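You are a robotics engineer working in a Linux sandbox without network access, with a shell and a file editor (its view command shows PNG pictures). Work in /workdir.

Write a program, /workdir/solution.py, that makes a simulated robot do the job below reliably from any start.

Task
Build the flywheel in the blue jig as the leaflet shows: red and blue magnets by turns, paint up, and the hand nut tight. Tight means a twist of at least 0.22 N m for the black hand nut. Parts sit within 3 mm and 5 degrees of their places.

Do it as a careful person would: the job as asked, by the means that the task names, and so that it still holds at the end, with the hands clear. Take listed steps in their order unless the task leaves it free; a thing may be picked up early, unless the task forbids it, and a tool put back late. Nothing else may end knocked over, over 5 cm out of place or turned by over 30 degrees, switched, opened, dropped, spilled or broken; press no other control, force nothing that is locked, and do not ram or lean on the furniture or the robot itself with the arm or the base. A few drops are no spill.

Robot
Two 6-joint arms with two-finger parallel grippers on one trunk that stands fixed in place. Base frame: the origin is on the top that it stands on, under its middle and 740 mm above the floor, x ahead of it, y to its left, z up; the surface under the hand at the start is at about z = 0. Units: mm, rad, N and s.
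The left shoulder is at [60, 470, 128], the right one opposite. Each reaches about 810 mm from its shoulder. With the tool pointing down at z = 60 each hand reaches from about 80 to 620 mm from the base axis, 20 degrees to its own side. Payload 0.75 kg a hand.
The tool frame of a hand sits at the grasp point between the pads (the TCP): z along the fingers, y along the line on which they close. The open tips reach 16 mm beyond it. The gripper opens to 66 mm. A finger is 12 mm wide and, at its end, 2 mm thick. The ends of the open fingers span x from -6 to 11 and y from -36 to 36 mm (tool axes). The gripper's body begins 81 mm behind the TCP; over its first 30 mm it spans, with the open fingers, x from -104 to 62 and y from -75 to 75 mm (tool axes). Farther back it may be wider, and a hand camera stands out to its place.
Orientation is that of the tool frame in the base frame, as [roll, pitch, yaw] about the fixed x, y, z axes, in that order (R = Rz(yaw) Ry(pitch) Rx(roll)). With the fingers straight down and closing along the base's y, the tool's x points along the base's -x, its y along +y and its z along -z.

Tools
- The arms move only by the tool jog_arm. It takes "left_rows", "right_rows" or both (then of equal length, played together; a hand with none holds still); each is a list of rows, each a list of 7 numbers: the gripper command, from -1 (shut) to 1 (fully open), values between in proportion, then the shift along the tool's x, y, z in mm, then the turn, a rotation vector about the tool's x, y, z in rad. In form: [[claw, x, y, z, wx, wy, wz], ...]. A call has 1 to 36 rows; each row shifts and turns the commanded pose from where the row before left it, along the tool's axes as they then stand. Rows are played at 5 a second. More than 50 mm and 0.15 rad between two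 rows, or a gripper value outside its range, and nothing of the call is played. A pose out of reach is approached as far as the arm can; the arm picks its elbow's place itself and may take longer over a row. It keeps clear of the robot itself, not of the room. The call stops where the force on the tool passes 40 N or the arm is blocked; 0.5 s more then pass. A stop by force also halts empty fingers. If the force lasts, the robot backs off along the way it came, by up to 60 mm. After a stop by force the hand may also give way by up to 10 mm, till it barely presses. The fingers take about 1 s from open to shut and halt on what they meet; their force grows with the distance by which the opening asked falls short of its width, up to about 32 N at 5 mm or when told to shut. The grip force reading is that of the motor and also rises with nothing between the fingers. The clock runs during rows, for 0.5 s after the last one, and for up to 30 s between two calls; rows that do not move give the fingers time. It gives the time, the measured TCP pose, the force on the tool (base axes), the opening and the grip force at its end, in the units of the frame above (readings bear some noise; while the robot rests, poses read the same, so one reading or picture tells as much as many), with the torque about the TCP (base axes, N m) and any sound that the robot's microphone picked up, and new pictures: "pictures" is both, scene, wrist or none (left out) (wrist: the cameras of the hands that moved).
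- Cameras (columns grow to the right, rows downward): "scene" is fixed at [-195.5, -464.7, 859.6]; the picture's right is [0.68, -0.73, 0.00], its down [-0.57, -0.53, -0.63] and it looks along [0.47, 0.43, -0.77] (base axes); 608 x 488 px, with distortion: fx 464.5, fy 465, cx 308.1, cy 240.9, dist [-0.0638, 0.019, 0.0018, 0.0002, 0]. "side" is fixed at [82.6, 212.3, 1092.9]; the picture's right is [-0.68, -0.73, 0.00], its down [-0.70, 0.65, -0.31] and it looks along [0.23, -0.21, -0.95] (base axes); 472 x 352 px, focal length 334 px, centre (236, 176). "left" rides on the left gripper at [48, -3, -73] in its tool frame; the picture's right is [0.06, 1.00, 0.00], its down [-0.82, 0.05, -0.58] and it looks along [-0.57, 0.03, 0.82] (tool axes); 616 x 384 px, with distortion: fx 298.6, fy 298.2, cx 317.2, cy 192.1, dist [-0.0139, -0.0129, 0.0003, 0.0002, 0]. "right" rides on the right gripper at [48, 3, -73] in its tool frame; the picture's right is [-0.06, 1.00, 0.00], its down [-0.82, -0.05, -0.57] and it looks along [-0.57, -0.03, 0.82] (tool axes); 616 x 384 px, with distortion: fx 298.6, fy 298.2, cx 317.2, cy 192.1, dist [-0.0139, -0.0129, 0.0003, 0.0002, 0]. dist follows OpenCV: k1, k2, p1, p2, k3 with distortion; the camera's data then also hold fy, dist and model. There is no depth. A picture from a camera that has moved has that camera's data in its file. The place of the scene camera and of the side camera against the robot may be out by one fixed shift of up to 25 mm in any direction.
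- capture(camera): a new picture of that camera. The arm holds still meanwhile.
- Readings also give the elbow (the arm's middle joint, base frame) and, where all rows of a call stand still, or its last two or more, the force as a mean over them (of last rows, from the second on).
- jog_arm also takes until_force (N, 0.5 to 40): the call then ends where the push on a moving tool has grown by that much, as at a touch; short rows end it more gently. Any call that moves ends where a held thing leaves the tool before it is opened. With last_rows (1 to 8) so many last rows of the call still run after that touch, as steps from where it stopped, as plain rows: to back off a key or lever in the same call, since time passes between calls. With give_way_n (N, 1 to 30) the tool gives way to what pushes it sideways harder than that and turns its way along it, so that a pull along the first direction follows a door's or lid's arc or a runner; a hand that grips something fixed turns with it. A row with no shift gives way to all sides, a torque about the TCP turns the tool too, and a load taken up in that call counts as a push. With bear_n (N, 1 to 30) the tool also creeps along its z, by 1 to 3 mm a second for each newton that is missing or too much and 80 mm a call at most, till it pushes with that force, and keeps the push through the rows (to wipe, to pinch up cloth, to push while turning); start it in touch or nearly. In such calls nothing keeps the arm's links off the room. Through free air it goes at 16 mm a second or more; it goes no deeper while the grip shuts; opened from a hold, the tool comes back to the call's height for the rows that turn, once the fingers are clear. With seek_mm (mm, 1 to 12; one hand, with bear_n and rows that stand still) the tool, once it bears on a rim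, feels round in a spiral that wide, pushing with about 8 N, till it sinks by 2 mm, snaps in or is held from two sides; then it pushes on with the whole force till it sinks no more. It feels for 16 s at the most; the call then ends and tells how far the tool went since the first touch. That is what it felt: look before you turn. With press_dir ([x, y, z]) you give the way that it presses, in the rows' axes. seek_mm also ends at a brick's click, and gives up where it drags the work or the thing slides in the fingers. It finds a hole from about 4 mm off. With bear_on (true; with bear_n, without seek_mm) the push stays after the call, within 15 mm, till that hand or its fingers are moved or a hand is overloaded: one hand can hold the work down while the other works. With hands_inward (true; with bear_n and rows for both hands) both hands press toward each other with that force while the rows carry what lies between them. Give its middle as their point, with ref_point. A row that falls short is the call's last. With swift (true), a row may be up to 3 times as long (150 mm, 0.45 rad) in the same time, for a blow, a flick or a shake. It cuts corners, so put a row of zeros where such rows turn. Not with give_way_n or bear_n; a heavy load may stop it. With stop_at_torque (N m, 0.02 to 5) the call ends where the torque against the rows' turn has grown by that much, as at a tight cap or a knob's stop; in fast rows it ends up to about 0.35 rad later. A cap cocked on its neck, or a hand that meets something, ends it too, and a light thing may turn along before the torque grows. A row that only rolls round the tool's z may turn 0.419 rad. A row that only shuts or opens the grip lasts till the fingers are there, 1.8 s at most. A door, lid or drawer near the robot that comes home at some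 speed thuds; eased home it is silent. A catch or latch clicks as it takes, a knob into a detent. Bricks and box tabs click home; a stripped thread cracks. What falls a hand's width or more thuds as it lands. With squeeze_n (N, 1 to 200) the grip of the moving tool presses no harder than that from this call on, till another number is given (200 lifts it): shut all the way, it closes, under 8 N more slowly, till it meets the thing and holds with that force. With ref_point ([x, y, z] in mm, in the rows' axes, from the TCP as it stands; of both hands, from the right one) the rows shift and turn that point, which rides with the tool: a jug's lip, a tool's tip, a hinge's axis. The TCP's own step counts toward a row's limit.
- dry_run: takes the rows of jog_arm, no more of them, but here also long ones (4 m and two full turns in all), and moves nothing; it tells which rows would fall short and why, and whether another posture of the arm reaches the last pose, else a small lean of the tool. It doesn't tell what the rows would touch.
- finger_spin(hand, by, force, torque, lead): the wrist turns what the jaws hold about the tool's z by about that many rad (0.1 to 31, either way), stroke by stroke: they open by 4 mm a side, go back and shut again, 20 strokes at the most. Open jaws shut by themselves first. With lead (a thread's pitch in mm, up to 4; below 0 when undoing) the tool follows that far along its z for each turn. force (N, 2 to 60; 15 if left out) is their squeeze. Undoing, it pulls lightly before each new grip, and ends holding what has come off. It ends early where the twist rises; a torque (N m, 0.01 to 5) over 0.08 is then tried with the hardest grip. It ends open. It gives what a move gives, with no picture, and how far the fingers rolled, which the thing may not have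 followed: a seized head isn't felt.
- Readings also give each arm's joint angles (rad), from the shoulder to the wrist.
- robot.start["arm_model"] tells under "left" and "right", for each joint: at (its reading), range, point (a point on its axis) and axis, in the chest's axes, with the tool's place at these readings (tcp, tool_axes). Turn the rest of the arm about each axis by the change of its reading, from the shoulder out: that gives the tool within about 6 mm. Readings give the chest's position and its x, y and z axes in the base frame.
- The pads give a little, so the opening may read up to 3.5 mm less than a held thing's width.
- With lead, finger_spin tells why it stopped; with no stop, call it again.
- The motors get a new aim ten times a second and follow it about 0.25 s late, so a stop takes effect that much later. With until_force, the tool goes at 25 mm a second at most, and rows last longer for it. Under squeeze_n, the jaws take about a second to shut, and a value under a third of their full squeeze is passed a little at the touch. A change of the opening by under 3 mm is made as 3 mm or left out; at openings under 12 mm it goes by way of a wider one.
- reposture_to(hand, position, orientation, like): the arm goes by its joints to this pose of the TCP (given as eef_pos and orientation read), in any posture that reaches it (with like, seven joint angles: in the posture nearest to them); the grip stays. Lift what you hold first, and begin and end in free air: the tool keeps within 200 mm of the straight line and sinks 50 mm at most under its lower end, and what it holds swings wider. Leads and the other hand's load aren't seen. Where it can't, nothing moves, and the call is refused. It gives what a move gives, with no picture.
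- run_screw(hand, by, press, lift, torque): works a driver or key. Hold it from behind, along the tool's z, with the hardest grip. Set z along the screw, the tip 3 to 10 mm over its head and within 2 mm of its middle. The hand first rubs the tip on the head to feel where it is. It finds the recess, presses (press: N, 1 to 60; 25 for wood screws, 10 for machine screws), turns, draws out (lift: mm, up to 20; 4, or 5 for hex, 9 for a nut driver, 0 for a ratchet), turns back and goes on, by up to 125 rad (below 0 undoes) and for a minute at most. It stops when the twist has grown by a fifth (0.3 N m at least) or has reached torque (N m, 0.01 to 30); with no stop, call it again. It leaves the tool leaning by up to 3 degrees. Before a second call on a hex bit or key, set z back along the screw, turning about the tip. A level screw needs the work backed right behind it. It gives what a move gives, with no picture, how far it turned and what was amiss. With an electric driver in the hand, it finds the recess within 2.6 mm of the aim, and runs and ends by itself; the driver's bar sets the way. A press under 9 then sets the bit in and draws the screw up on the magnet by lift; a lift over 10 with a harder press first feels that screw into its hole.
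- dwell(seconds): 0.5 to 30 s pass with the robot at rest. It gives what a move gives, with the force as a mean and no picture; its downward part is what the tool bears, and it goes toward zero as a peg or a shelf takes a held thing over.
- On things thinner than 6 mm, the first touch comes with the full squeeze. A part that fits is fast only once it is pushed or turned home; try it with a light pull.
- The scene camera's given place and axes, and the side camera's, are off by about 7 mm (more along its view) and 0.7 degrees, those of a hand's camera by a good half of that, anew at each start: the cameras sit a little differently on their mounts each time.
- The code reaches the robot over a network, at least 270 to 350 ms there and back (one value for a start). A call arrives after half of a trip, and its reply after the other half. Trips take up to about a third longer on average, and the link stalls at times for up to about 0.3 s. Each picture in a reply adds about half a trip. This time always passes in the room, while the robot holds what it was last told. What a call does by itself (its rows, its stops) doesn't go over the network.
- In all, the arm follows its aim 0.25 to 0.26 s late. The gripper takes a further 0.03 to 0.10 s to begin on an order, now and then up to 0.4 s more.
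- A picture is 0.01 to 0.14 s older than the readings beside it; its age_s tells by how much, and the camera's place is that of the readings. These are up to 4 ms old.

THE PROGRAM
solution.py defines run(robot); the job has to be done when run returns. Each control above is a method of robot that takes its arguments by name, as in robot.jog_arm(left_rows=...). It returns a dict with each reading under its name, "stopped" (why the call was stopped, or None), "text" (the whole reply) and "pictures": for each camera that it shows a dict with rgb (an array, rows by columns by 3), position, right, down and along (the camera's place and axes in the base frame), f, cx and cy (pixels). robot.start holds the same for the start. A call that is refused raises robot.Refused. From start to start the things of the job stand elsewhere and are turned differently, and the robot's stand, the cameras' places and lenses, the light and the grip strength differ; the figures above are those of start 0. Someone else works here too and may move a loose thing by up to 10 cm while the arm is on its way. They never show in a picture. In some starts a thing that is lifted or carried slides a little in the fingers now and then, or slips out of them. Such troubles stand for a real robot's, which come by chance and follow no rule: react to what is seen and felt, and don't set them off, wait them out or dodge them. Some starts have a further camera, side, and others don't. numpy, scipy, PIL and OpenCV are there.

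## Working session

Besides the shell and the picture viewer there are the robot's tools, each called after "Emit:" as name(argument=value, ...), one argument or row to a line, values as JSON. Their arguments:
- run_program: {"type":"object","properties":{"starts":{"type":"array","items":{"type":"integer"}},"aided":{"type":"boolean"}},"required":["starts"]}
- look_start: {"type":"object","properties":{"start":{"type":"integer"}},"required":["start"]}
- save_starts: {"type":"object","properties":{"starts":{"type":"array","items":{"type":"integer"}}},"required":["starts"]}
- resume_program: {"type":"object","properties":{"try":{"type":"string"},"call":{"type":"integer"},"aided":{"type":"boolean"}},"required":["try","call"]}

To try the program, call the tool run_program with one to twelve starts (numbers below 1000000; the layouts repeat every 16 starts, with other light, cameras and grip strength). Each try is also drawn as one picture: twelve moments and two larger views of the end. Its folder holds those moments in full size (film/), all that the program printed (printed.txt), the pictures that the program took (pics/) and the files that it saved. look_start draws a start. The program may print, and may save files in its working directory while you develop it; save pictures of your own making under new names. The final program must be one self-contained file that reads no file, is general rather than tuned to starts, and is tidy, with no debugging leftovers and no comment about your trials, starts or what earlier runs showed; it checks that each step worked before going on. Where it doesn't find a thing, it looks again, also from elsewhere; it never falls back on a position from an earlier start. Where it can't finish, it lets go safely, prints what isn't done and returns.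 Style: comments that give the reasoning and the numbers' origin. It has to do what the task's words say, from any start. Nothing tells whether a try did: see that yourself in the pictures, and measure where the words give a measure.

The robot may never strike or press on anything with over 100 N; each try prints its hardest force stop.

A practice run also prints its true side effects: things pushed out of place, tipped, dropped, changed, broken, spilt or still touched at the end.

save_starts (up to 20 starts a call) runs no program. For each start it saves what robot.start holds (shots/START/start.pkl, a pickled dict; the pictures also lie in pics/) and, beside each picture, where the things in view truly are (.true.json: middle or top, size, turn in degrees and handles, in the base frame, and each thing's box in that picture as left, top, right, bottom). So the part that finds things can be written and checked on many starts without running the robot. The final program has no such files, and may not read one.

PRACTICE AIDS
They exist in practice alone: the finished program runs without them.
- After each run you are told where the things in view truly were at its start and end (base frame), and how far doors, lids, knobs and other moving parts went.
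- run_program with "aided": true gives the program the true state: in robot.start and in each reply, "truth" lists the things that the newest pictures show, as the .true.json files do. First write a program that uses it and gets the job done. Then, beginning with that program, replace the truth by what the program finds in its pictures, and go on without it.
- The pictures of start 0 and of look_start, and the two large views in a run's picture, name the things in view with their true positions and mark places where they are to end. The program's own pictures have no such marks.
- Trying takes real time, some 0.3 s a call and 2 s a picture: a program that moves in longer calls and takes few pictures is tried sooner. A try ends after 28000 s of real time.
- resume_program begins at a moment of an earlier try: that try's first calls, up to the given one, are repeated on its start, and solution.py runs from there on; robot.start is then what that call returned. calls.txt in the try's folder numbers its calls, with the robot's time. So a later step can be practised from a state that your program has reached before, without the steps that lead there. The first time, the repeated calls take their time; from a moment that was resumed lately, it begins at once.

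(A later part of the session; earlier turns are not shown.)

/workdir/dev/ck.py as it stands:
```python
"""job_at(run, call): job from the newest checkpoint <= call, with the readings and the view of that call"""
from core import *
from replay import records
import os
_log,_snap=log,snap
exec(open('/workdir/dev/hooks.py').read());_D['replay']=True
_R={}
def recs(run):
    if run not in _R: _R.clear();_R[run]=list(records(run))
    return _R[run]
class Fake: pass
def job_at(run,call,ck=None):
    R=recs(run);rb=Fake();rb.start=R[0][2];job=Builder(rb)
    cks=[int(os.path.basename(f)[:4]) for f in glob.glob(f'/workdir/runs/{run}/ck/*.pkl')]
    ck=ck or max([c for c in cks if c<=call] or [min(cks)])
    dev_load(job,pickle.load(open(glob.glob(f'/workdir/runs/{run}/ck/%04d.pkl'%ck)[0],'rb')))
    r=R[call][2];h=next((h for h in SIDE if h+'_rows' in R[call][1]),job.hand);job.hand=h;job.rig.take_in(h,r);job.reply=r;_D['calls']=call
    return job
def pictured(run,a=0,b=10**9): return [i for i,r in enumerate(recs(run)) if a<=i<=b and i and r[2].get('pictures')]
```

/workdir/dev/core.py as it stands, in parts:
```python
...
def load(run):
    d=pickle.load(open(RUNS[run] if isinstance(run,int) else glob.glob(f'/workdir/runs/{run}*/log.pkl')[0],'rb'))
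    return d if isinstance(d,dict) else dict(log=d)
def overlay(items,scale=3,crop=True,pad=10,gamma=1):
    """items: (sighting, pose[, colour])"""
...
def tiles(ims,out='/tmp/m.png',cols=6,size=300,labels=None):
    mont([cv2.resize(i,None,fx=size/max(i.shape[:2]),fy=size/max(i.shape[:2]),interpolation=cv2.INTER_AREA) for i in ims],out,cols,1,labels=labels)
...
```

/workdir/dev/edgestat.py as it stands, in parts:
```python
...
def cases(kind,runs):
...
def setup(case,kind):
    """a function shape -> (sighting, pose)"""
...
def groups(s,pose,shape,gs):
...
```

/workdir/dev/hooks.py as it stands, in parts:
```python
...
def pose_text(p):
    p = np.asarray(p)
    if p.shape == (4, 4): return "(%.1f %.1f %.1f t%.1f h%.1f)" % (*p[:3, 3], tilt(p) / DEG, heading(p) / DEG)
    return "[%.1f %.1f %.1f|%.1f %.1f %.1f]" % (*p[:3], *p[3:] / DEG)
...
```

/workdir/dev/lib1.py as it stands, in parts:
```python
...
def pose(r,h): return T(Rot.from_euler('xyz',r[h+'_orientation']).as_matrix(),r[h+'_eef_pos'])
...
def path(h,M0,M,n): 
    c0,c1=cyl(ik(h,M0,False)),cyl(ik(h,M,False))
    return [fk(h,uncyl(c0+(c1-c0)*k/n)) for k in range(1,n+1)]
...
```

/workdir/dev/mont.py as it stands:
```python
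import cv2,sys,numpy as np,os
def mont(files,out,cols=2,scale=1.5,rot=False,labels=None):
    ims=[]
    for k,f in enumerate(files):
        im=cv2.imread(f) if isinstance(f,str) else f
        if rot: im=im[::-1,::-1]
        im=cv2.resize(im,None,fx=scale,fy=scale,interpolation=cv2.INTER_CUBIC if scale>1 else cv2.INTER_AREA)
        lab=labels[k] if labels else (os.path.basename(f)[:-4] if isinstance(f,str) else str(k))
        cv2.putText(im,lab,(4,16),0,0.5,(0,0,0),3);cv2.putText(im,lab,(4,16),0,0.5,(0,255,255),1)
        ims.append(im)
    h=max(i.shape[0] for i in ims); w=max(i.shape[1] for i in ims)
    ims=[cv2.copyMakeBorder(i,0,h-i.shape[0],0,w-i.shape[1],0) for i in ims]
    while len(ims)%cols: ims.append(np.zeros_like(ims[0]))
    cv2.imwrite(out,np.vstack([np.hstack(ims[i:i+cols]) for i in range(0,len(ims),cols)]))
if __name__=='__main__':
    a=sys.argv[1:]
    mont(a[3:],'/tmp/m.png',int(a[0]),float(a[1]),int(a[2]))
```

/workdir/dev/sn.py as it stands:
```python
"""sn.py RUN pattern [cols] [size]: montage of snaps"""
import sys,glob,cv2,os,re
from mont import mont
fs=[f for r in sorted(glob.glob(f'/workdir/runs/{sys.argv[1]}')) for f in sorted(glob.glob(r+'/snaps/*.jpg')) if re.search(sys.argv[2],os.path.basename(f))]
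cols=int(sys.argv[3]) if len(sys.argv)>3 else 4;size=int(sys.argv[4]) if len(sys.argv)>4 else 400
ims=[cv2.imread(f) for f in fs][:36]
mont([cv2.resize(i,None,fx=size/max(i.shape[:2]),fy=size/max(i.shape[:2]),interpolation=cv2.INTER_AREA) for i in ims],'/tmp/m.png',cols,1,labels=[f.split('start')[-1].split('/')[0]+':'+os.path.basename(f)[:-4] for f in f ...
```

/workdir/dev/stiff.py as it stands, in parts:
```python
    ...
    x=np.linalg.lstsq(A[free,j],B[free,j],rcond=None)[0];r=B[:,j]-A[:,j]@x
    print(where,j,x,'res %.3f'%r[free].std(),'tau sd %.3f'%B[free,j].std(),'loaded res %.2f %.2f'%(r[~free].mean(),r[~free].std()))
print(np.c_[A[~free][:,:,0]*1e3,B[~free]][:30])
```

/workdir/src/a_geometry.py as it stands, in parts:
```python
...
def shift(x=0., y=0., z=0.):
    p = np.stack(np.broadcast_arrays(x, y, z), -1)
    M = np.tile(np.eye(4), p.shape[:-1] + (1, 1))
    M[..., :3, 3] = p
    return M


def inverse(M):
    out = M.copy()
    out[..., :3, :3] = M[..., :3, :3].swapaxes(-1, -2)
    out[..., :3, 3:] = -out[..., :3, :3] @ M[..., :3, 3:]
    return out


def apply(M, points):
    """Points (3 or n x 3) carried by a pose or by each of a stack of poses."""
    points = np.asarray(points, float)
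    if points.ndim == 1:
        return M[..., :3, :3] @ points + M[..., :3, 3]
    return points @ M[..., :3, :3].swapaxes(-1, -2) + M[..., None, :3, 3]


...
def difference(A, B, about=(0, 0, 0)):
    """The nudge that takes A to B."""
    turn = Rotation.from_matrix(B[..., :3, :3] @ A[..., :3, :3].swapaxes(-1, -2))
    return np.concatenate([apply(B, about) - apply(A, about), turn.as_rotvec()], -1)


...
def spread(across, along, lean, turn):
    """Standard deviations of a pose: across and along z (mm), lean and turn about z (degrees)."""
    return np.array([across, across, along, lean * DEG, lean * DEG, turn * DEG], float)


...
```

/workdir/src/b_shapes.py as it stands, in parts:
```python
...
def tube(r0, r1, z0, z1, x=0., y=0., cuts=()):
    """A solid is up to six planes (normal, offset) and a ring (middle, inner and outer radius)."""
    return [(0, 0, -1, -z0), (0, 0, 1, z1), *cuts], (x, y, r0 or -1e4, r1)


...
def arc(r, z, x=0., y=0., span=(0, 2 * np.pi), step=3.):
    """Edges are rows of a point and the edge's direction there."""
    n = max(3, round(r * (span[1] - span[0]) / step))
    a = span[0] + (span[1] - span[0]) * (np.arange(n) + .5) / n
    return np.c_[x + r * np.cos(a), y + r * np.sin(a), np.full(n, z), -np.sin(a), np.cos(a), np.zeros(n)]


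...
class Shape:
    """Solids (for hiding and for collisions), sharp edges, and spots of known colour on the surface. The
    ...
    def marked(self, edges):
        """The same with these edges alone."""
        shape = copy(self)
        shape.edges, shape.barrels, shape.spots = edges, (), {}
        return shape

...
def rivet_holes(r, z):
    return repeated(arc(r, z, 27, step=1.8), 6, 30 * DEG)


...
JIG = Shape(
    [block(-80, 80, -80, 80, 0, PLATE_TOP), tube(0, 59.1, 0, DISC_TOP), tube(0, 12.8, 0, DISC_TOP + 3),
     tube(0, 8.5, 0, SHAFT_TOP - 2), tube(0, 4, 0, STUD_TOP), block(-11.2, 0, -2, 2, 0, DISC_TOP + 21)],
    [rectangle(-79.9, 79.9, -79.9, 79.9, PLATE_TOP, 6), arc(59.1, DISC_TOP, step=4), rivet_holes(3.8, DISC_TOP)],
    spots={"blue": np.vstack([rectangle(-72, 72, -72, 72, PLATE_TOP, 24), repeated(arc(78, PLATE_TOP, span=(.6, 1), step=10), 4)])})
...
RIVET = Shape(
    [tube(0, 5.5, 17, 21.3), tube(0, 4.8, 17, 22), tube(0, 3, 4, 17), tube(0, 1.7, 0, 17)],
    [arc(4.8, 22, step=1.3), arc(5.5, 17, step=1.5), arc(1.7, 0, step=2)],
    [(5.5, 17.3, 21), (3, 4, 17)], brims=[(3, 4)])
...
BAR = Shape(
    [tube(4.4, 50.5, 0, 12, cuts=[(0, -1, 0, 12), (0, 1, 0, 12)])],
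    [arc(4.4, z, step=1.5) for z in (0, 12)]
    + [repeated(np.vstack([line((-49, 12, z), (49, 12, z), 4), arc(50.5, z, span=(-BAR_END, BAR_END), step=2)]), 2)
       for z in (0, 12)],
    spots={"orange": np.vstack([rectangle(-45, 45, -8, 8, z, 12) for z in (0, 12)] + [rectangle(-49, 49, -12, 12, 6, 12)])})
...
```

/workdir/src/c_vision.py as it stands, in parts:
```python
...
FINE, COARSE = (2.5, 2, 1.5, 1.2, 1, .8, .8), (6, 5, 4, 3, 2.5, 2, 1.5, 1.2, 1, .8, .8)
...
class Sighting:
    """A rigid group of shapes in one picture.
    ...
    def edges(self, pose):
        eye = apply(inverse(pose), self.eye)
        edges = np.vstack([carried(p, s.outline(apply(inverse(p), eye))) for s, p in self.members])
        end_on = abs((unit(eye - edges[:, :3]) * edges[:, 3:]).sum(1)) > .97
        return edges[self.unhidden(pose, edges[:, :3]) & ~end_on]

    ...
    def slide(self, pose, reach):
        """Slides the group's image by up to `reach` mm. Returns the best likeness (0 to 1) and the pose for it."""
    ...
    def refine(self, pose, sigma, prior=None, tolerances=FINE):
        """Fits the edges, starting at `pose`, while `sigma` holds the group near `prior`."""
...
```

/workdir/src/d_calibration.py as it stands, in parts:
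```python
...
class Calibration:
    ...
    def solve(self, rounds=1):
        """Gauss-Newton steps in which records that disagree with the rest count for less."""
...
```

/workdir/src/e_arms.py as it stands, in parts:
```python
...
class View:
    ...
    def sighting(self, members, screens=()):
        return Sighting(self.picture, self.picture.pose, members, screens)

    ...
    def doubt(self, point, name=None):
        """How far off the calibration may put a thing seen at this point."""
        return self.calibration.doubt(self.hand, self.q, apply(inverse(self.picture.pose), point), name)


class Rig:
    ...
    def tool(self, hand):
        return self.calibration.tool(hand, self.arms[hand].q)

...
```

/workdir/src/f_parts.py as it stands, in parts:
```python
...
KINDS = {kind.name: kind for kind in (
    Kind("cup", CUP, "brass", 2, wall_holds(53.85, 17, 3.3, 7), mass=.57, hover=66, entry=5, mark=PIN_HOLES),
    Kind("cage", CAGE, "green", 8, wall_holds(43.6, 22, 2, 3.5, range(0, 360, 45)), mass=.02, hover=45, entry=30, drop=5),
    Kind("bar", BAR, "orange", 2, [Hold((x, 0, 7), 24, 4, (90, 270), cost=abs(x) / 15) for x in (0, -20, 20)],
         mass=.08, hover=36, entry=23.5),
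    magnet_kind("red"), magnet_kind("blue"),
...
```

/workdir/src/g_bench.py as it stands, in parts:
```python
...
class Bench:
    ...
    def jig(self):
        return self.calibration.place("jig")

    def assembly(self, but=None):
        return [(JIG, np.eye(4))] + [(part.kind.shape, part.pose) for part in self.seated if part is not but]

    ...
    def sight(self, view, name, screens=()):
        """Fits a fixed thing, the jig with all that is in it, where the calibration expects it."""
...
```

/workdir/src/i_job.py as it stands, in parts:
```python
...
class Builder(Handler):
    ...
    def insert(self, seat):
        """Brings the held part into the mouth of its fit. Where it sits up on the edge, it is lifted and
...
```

View /tmp/m.png

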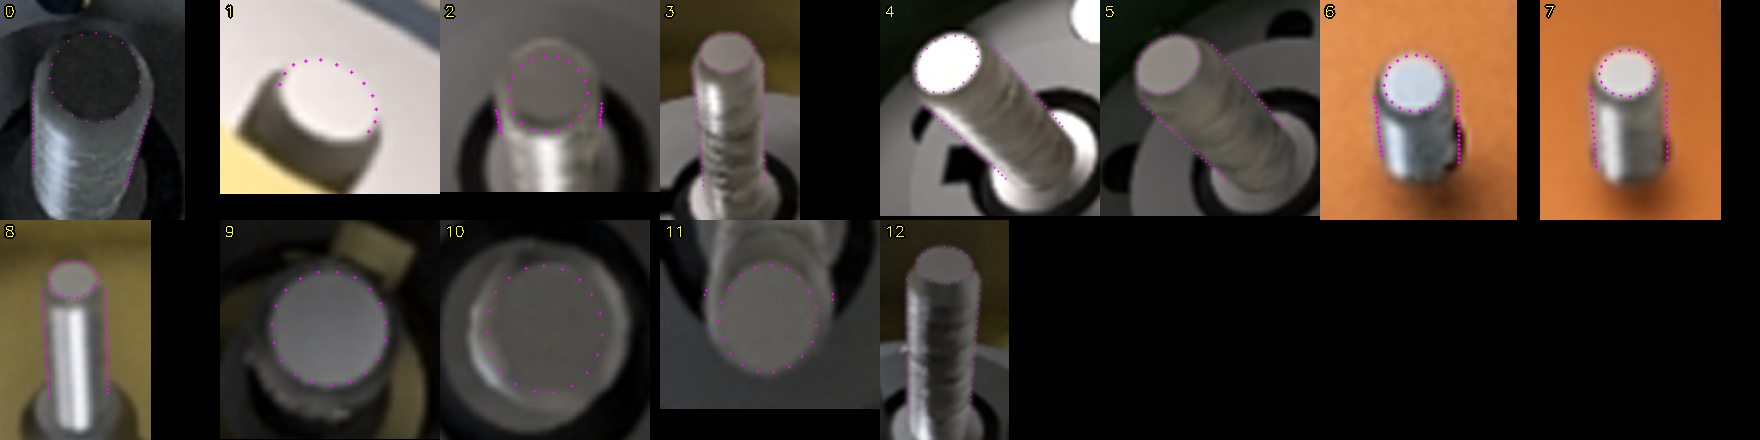

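```bash
cd /workdir; grep -hE "^(8[0-9]|9[0-9]|10[01]) " runs/014_start9/out.txt | grep -E "jig|entered|over|truth steel rivet \[3[12]" | cut -c1-120; echo;  grep -hE "^(2[12][0-9]) " runs/014_start8/out.txt | grep -E " jig|feel" | cut -c1-120 | head -20; cd dev; python3 sn.py '014_start8' '0(199|200|218|219)_(jig|feel)' 4 450; cp /tmp/m.png /tmp/m1.png
```

```text
82 314 ~       truth steel rivet [321.0, -62.0, 68.0] yaw -29.0 tilt 1
82 314    jig 0.83 0.54 [-0.1 -0.1 -0.7|-0.1 -0.1 0.2]
82 314    over [0.4 2.0 34.6|1.1 -0.9 -0.0]
83 316 ~       truth steel rivet [322.0, -64.0, 55.0] yaw -29.0 tilt 1
83 316    jig 0.78 0.52 [-0.2 0.1 -0.5|-0.2 -0.1 0.1]
83 316    over [0.9 -0.8 21.9|-1.1 0.4 -0.1]
84 319 ~       truth steel rivet [321.0, -62.0, 43.0] yaw -29.0 tilt 1
84 319    entered [0.9 5.4 10.8|11.0 -1.0 -0.1] of 12
85 322 ~       truth steel rivet [320.0, -64.0, 44.0] yaw -29.0 tilt 5
86 324 ~       truth steel rivet [320.0, -64.0, 33.0] yaw -24.0 tilt 0
88 328    check jig 0.71 [-0.7 -0.5 -0.8|0.1 -0.3 0.0] part 0.86 0.78 1.00 [0.8 -0.5 4.5|0.1 0.1 0.0]
95 350 ~       truth steel rivet [320.0, -116.0, 66.0] yaw -136.0 tilt 1
95 350    jig 0.71 0.46 [-0.7 -0.1 -0.5|0.4 -0.4 -0.1]
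95 350    over [-0.0 -0.1 34.9|-0.5 -0.2 0.4]
96 352 ~       truth steel rivet [320.0, -116.0, 53.0] yaw -136.0 tilt 1
96 352    jig 0.70 0.42 [-0.6 -0.3 -0.4|0.6 -0.2 -0.1]
96 352    over [-0.3 0.3 21.8|-0.3 -0.2 0.1]
97 354 ~       truth steel rivet [320.0, -63.0, 33.0] yaw -24.0 tilt 0
97 354 ~       truth steel rivet [320.0, -116.0, 43.0] yaw -136.0 tilt 1
97 354    entered [-0.0 1.3 12.4|0.9 0.0 -0.1] of 12
98 356 ~       truth steel rivet [320.0, -118.0, 40.0] yaw -136.0 tilt 1
99 358 ~       truth steel rivet [320.0, -118.0, 33.0] yaw -135.0 tilt 0
101 362    check jig 0.77 [-0.8 -0.1 -0.0|0.0 -0.3 0.0] part 0.85 0.75 1.00 [0.8 -1.3 2.9|1.5 -0.1 0.0]

211 636    check jig 0.64 [-0.1 0.2 1.3|-0.2 -0.1 -0.0] part 0.81 0.80 1.00 [0.0 0.0 1.0|-0.8 0.2 0.0]
217 651    feel 0.78 1.00 [0.1 0.0 0.1|0.2 0.1 0.1] *
218 658    feel 0.73 1.00 [0.0 -0.0 -0.0|0.1 0.0 0.1] 
218 658    jig 0.59 0.69 [-0.1 0.1 0.8|-0.5 -0.2 -0.0]
219 660    feel 0.69 1.00 [0.0 0.0 -0.0|-0.2 0.0 -0.1] 
219 660    jig 0.58 0.68 [-0.2 0.4 0.6|-0.4 -0.2 -0.1]
220 662    feel 0.62 1.00 [0.0 -0.0 -0.0|0.1 -0.0 0.0] 
221 664    feel 0.64 1.00 [0.0 0.0 -0.0|0.0 0.0 -0.0] 
221 664    jig 0.57 0.68 [0.1 0.1 0.5|-0.4 -0.1 -0.1]
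222 666    feel 0.68 1.00 [0.0 -0.0 -0.1|-0.1 -0.0 -0.0] 
223 668    feel 0.68 1.00 [-0.0 -0.0 0.0|0.1 0.0 0.1] 
223 668    jig 0.60 0.68 [-0.1 0.3 0.6|-0.4 -0.1 -0.1]
224 670    feel 0.62 1.00 [-0.0 0.0 0.1|-0.2 -0.0 -0.0] 
225 672    feel 0.73 1.00 [0.0 -0.0 -0.0|0.0 0.0 -0.0] 
225 672    jig 0.58 0.68 [-0.2 0.5 0.8|-0.4 -0.2 -0.2]
226 674    feel 0.64 1.00 [0.0 -0.0 -0.0|0.1 -0.0 0.0] 
227 676    feel 0.65 1.00 [0.0 0.0 -0.0|0.0 -0.0 0.0] 
227 676    jig 0.57 0.67 [-0.1 0.3 0.6|-0.4 -0.1 -0.1]
228 678    feel 0.68 1.00 [0.0 0.0 -0.0|0.1 0.1 -0.0] 
229 680    feel 0.66 1.00 [-0.0 -0.0 0.0|-0.0 -0.0 0.0] 
8
```

View /tmp/m1.png

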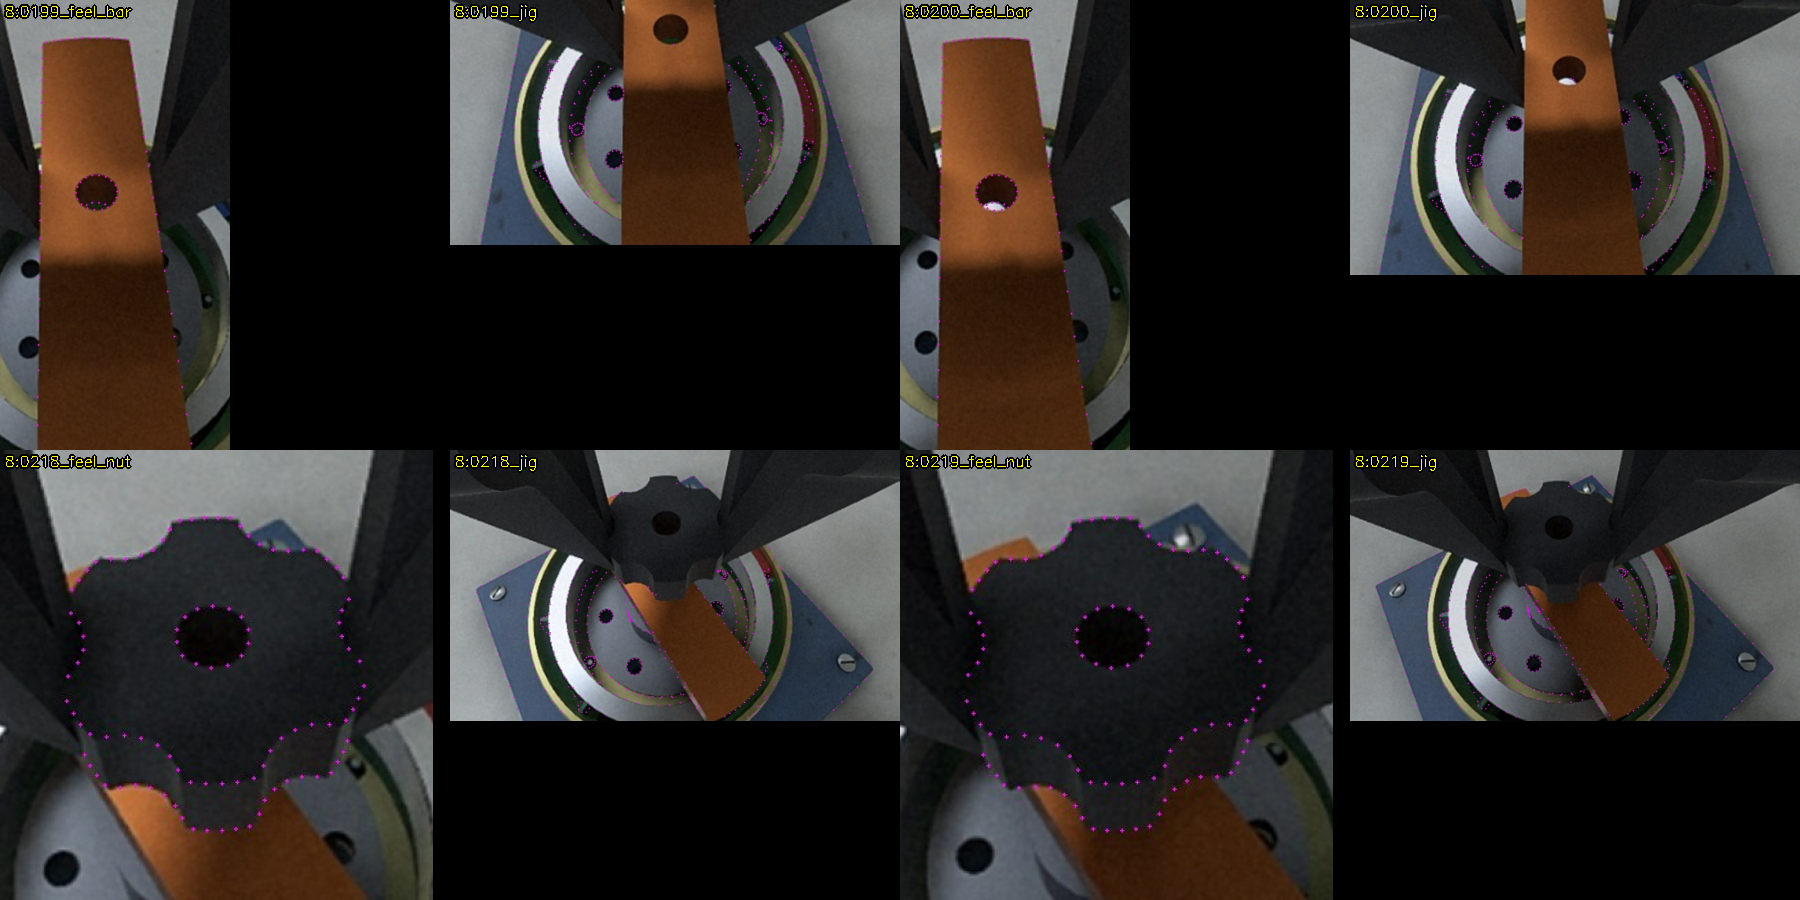

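```bash
cd /workdir/dev; export OMP_NUM_THREADS=1; cat > /tmp/v2.py <<'E'
import sys;sys.path.insert(0,'/workdir/dev')
from edgestat import *
STUD=Shape([tube(0,4,0,84.2),tube(0,3,0,85)],[arc(3,85,step=1)],[(4,60,83.5)])
ims=[]
for run,c in [('014_start9',96),('014_start10',120)]:
    j=job_at(run,c);v=j.rig.view;b=j.bench
    s,fit=b.sight(v,'jig',[(j.held.kind.shape,v.tool@j.held.pose)])
    print([(p.kind.name,pose_text(p.pose)) for p in b.seated], 'eye',apply(inverse(b.jig()),s.eye), 'tool',pose_text(inverse(b.jig())@v.tool), pose_text(difference(b.jig(),fit.pose,(0,0,45))),v.doubt(b.jig()[:3,3],'jig'))
    t=Sighting(s.picture,inverse(s.to_camera),STUD)
    ims.append(overlay([(s,fit.pose,(255,0,255)),(t,fit.pose,(0,255,0))],scale=3,crop=False,gamma=.7))
    s.members=s.members[:1]+[(STUD,np.eye(4))];s.screens=list(s.screens)+[(a,fit.pose@q) for a,q in b.assembly()[1:]]
    f=s.refine(b.jig(),spread(2,2,1,1),tolerances=COARSE);print(f.support,pose_text(difference(b.jig(),f.pose,(0,0,45))))
tiles(ims,cols=1,size=1500)
E
python3 /tmp/v2.py
```

```text
[('cup', '(0.4 -0.3 30.0 t0.0 h-0.3)'), ('hub', '(0.5 -0.1 34.0 t0.0 h0.0)'), ('rivet', '(0.8 26.5 22.0 t0.0 h0.0)')] eye [ -7.18 -69.83 144.6 ] tool (-0.4 -21.7 72.3 t178.3 h17.5) [-0.6 -0.3 -0.4|0.6 -0.2 -0.1] [0.31 0.32 0.29 0.   0.   0.  ]
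0.8057856605787789 [-0.3 0.0 0.5|-0.8 0.3 -1.0]
[('cup', '(-0.1 0.1 30.0 t0.0 h179.8)'), ('hub', '(-0.1 0.1 34.0 t0.0 h-0.2)'), ('rivet', '(-0.0 26.2 22.0 t0.0 h29.8)'), ('rivet', '(0.0 -28.1 22.0 t0.0 h44.8)'), ('cage', '(-0.1 0.1 34.0 t0.0 h89.8)'), ('red magnet', '(48.1 -1.5 35.5 t0.0 h-0.6)')] eye [-47.03  47.37 183.32] tool (3.4 47.3 107.2 t179.6 h81.9) [-0.1 0.1 -0.3|-0.2 -0.3 0.1] [0.3  0.3  0.32 0.   0.   0.  ]
0.8558399149227383 [0.0 -0.3 -0.2|0.4 0.8 -0.2]
```

View /tmp/m.png

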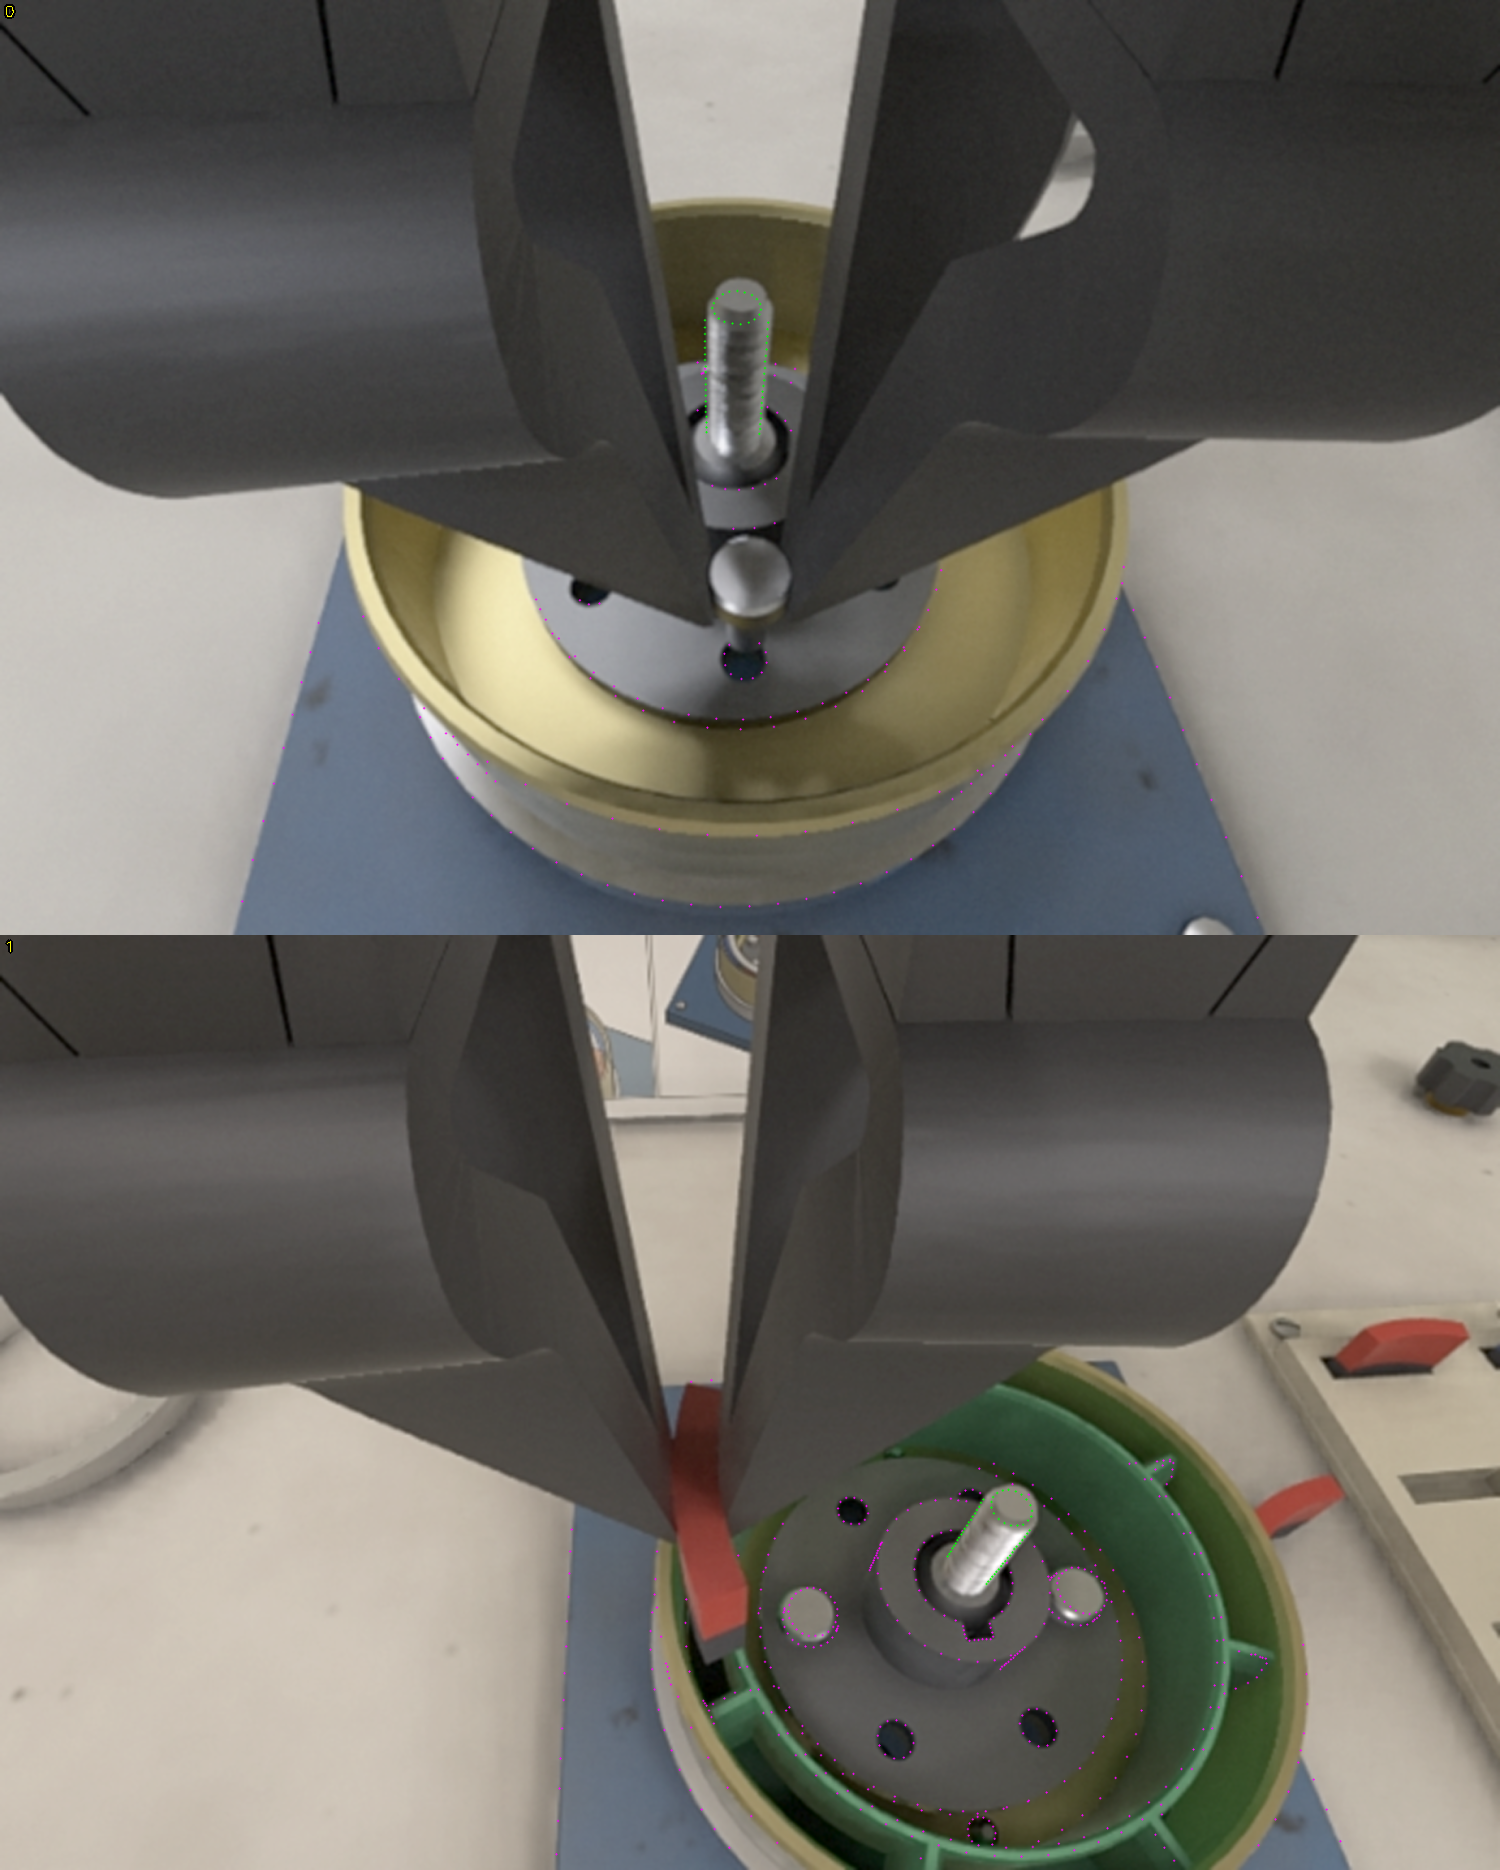

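```bash
cd /workdir/dev; export OMP_NUM_THREADS=1; python3 - <<'E'
import json,glob
seen={}
for f in glob.glob('/workdir/shots/*/pics/*.true.json')+glob.glob('/workdir/shots/*/*.true.json'):
    d=json.load(open(f))
    for t in (d if isinstance(d,list) else d.get('things',d.get('truth',[]))):
        if t['name'] not in seen: seen[t['name']]=1;print({k:v for k,v in t.items() if k!='box'})
E
cat > heights.py <<'E'
from edgestat import *
STUD=Shape([tube(0,4,0,84.2),tube(0,3,0,85)],[arc(3,85,step=1)])
feat={'cup':{'rim':arc(55.3,33.3),'rimin':arc(53.2,33.5)},'hub':{'boss':arc(15.45,24,step=1.5),'holes':rivet_holes(3.3,5),'flange':arc(36.2,5)},'rivet':{'top':arc(4.8,22,step=1.3)},
 'cage':{'rim':np.vstack([arc(44.1,26),arc(42.9,26)])},'red magnet':{'top':KINDS['red magnet'].shape.edges[KINDS['red magnet'].shape.edges[:,2]>23.9]},'liner':{'top':np.vstack([arc(47.5,15.6),arc(40.4,16)])},'bar':{'top':BAR.edges[BAR.edges[:,2]>11]}}
D={}
for run,last in [('014_start8',999),('014_start10',999),('014_start9',999),('014_start11',68),('014_start12',108)]:
    fs=sorted(glob.glob(f'/workdir/runs/{run}/snaps/*_jig.jpg')+glob.glob(f'/workdir/runs/{run}/snaps/*_check*.jpg'))
    for f in fs[:70]:
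        c=int(os.path.basename(f)[:4])
        if c>last: continue
        j=job_at(run,c);v=j.rig.view;b=j.bench
        scr=[(j.held.kind.shape,v.tool@j.held.pose)] if j.held else []
        parts=[(p,b.jig()@p.seat) for p in b.seated]
        s=v.sighting(JIG,scr+[(p.kind.shape,q) for p,q in parts])
        fit=s.refine(b.jig(),spread(.5,.4,.15,.2),tolerances=FINE)
        if fit.support<.7: continue
        items=[('stud',STUD,fit.pose,None,np.array([0,0,85.]))]+[(p.kind.name+' '+n,p.kind.shape.marked(e),fit.pose@p.seat,p,np.array([0,0,e[0,2]])) for p,q in parts for n,e in feat.get(p.kind.name,{}).items()]
        for n,sh,pose,p,pt in items:
            sh.brims=()
            t=v.sighting(sh,scr+[(JIG,fit.pose)]*(p is not None)+[(o.kind.shape,fit.pose@o.seat) for o,q in parts if o is not p])
            if len(t.edges(pose))<12: continue
            g=t.refine(t.slide(pose,2)[1],spread(1.5,.01,.01,1),pose,FINE)
            if g.support>.55 and g.seen>.4:
                r=apply(pose,pt)-t.eye;D.setdefault(n,[]).append((run,id(p) if p is None else tuple(p.seat[:3,3].round()),*difference(pose,g.pose)[:2],*(r[:2]/-r[2])))
for n,L in D.items():
    keys=sorted({l[:2] for l in L},key=str);A=[];y=[]
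    for l in L:
        for a in (0,1):
            row=np.zeros(1+2*len(keys));row[0]=l[4+a];row[1+2*keys.index(l[:2])+a]=1;A.append(row);y.append(l[2+a])
    A=np.array(A);y=np.array(y);P=np.diag([1e-3]+[1/(.05 if n=='stud' else .5)**2*.1]*(2*len(keys)));x=np.linalg.solve(A.T@A+P,A.T@y)
    print(n,len(L),'dz %.2f'%x[0],'res %.2f'%(y-A@x).std(),'offsets',x[1:].round(1))
E
time python3 heights.py
```

```text
{'name': 'flywheel cup', 'centre': [230.0, 255.0, 17.0], 'size': [111.0, 111.0, 34.0], 'yaw': -1.0, 'tilt': 0, 'foot_top_z': [0.0, 34.0]}
{'name': 'flywheel hub', 'centre': [374.0, 116.0, 12.0], 'size': [72.0, 72.0, 24.0], 'yaw': -39.0, 'tilt': 0, 'foot_top_z': [0.0, 24.0]}
{'name': 'steel rivet', 'centre': [189.0, -101.0, 11.0], 'size': [11.0, 11.0, 22.0], 'yaw': 153.0, 'tilt': 0, 'foot_top_z': [0.0, 22.0]}
{'name': 'magnet cage', 'centre': [440.0, 392.0, 13.0], 'size': [103.0, 103.0, 26.0], 'yaw': -21.0, 'tilt': 0, 'foot_top_z': [0.0, 26.0]}
{'name': 'red magnet', 'centre': [142.0, -85.0, 12.0], 'size': [8.0, 33.0, 24.0], 'yaw': 125.0, 'tilt': 0, 'foot_top_z': [0.0, 24.0]}
{'name': 'blue magnet', 'centre': [123.0, -183.0, 4.0], 'size': [8.0, 33.0, 24.0], 'yaw': 119.0, 'tilt': 90, 'foot_top_z': [0.0, 8.0]}
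stud 69 dz 1.58 res 0.31 offsets [-0. -0. -0. -0. -0.  0. -0.  0.  0.  0.]
cup rim 88 dz 0.39 res 0.41 offsets [-0.   0.1 -0.2 -0.3  0.   0.2 -0.4 -0.   0.4 -0.3]
cup rimin 86 dz 0.90 res 0.27 offsets [ 0.1  0.1  0.  -0.3  0.1  0.3 -0.3  0.1  0.5 -0.3]
hub boss 64 dz 0.05 res 0.30 offsets [ 0.   0.1  0.5  0.4 -0.4  0.1  0.1 -0.   0.2 -0.2]
hub holes 83 dz 0.24 res 0.25 offsets [ 0.   0.1  0.3  0.2 -0.5 -0.1  0.   0.3  0.1 -0.2]
hub flange 83 dz 0.26 res 0.26 offsets [ 0.   0.2  0.3  0.1 -0.4  0.  -0.   0.1  0.  -0.3]
rivet top 61 dz -0.20 res 0.24 offsets [ 0.3 -0.2  0.3  0.2 -0.2  0.4 -0.   0.2 -0.7  0.5  0.2 -0.4  0.1 -0.6]
cage rim 19 dz -0.07 res 0.37 offsets [-0.  -0.1 -0.3 -0.1]
red magnet top 24 dz 0.36 res 0.66 offsets [ 0.7  0.4  0.4 -0.1 -0.3  0.3 -0.  -0.6]
liner top 29 dz -0.71 res 0.12 offsets [-0.3 -0.5]
bar top 23 dz 0.96 res 0.07 offsets [-0.3  0.5]
real	0m17.929s
user	0m17.277s
sys	0m0.513s
```

```bash
cd /workdir/dev; export OMP_NUM_THREADS=1; grep entered ../runs/014_start8/out.txt | tail -18 | cut -c12-45 | tr '\n' ' '; cat > /tmp/v.py <<'E'
import sys;sys.path.insert(0,'/workdir/dev')
from edgestat import *
RUNS_=['014_start8','014_start10','014_start11','014_start12','014_start9','013_start15','013_start8']
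C=[c for c in cases('rivet',RUNS_[:5])];C=list({c[:3]:c for c in C[::-1]}.values())
F=[setup(c,'rivet') for c in C]
top=RIVET.marked(arc(4.8,22,step=1));top.brims=()
fam={(r,z):arc(r,z,step=1) for r,z in [(4.5,22),(4.7,22),(4.9,22),(5.2,21.6),(5.5,21.2),(5.5,20),(5.5,19),(5.5,18.5),(5.5,18),(5.5,17.5),(5.5,17),(3,4),(3,5),(3,3),(2.5,2),(1.7,0),(1.2,0),(2.2,0)]}
tot={}
for c,f in zip(C,F):
    s,pose=f(top);sig=spread(1,.01,.01,.01);
    if c[2]=='table': pose=shift(*pose[:2,3])
    fit=s.refine(s.slide(pose,2)[1],sig)
    if fit.support<.6: continue
    sh=copy(RIVET);sh.brims=();sh.planes=sh.planes.copy();sh.planes[0,0,3]=-20.5
    tot[c[2]]=tot.get(c[2],0)+groups(s,fit.pose,sh,fam.values())
for i,n in enumerate(fam): print(n,' '.join('%s %d %.2f'%(k,t[i,0],t[i,1]/max(t[i,0],1)) for k,t in tot.items()))
E
python3 /tmp/v.py; cat plantest.py
```

```text
entered [-0.3 1.6 12.4|0.8 -0.1 -0 entered [0.4 -0.6 11.2|-0.2 0.2 -0 entered [-0.2 0.4 12.0|0.6 -0.4 0. entered [0.7 3.1 12.1|0.3 -0.3 0.1 entered [0.2 -0.4 11.2|0.5 -0.2 0. entered [0.2 -0.3 11.6|0.1 -0.0 0. entered [0.7 0.4 12.3|0.7 -0.5 0.0 entered [0.7 1.2 11.8|0.4 -0.1 0.1 entered [-0.3 -0.5 10.7|0.2 -0.1 - entered [1.2 1.9 12.3|0.3 -0.2 0.1 entered [0.4 -0.5 11.3|0.5 -0.2 -0 entered [0.9 0.7 12.4|0.3 -0.4 -0. entered [0.1 1.5 12.4|0.7 -0.2 0.0 entered [0.4 0.9 11.9|0.0 -0.2 0.1 entered [-1.2 0.4 12.1|0.8 -0.4 0. entered [0.6 1.9 11.9|0.5 -0.0 -0. entered [0.2 -0.5 11.1|0.6 -0.3 -0 entered [0.5 0.5 12.0|0.2 -0.4 -0. (4.5, 22) hand 308 0.52 seat 196 0.60 table 560 0.56
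(4.7, 22) hand 330 0.79 seat 210 0.82 table 600 0.76
(4.9, 22) hand 341 0.87 seat 217 0.94 table 620 0.84
(5.2, 21.6) hand 363 0.65 seat 231 0.83 table 660 0.71
(5.5, 21.2) hand 358 0.64 seat 245 0.55 table 700 0.62
(5.5, 20) hand 168 0.37 seat 153 0.42 table 387 0.53
(5.5, 19) hand 155 0.34 seat 140 0.57 table 375 0.43
(5.5, 18.5) hand 150 0.46 seat 130 0.64 table 374 0.39
(5.5, 18) hand 149 0.60 seat 123 0.70 table 373 0.37
(5.5, 17.5) hand 144 0.67 seat 119 0.75 table 374 0.36
(5.5, 17) hand 142 0.60 seat 113 0.73 table 375 0.35
(3, 4) hand 117 0.80 seat 0 0.00 table 207 0.37
(3, 5) hand 117 0.66 seat 0 0.00 table 205 0.29
(3, 3) hand 117 0.64 seat 0 0.00 table 209 0.40
(2.5, 2) hand 69 0.73 seat 0 0.00 table 112 0.39
(1.7, 0) hand 41 0.67 seat 0 0.00 table 57 0.33
(1.2, 0) hand 0 0.00 seat 0 0.00 table 0 0.00
(2.2, 0) hand 74 0.37 seat 0 0.00 table 113 0.38
from off import *
exec(open('hooks.py').read().split('def log')[0])
for s in map(int,sys.argv[1:]):
  f=f'/tmp/bench{s}.pkl'
  d,rig,b,views=setup(s)
  for kind in KINDS.values(): b.scan(views,kind,COUNT.get(kind.name,1))
  rb=Fake();rb.start=d['start'];job=Builder(rb);job.rig=rig;job.bench=b;job.planner=Planner(rig.calibration,b)
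  for step in STEPS:
    kind=KINDS[step.name]
    for part in [p for p in b.loose if p.kind is kind]:
        t=time.time();nom,seats=job.free_seats(step)
        plan=job.choose(part,seats,sorted(SIDE,key=lambda hand:norm(SHOULDER[hand]-part.middle())));k=0
        if not plan: print(kind.name,pose_text(part.pose),'NO PLAN');b.loose.remove(part)
        else:
          t1=time.time();spot=plan.spot
          b.loose.remove(part);goal=(b.jig()@shift(z=kind.hover)@seats[plan.goal] if spot is None else spot)@plan.grip
          try: path=job.planner.route(plan.hand,shift(z=28)@part.pose@plan.grip,goal,swept_points(plan.hold.width,Part(kind,inverse(plan.grip))));top=apply(rig.calibration.tool(plan.hand,path[5:-5])@inverse(plan.grip),(0,0,0))[:,2].min()
          except Trouble: top=-1
          if plan.cost>4.5 or spot is not None or top<0 or top>110 or kind.name=='cup': print(' ',kind.name,pose_text(part.pose),plan.hand,'cost %.1f lean %.0f'%(plan.cost,180-tilt(part.pose@plan.grip)/DEG),plan.opening,plan.goal,'' if spot is None else pose_text(spot),'level %.0f'%top,'t %.2f %.2f'%(t1-t,time.time()-t1))
          k=plan.goal if spot is None else 0
        b.seated.append(Part(kind,seats[k],seat=nom[k]))
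```

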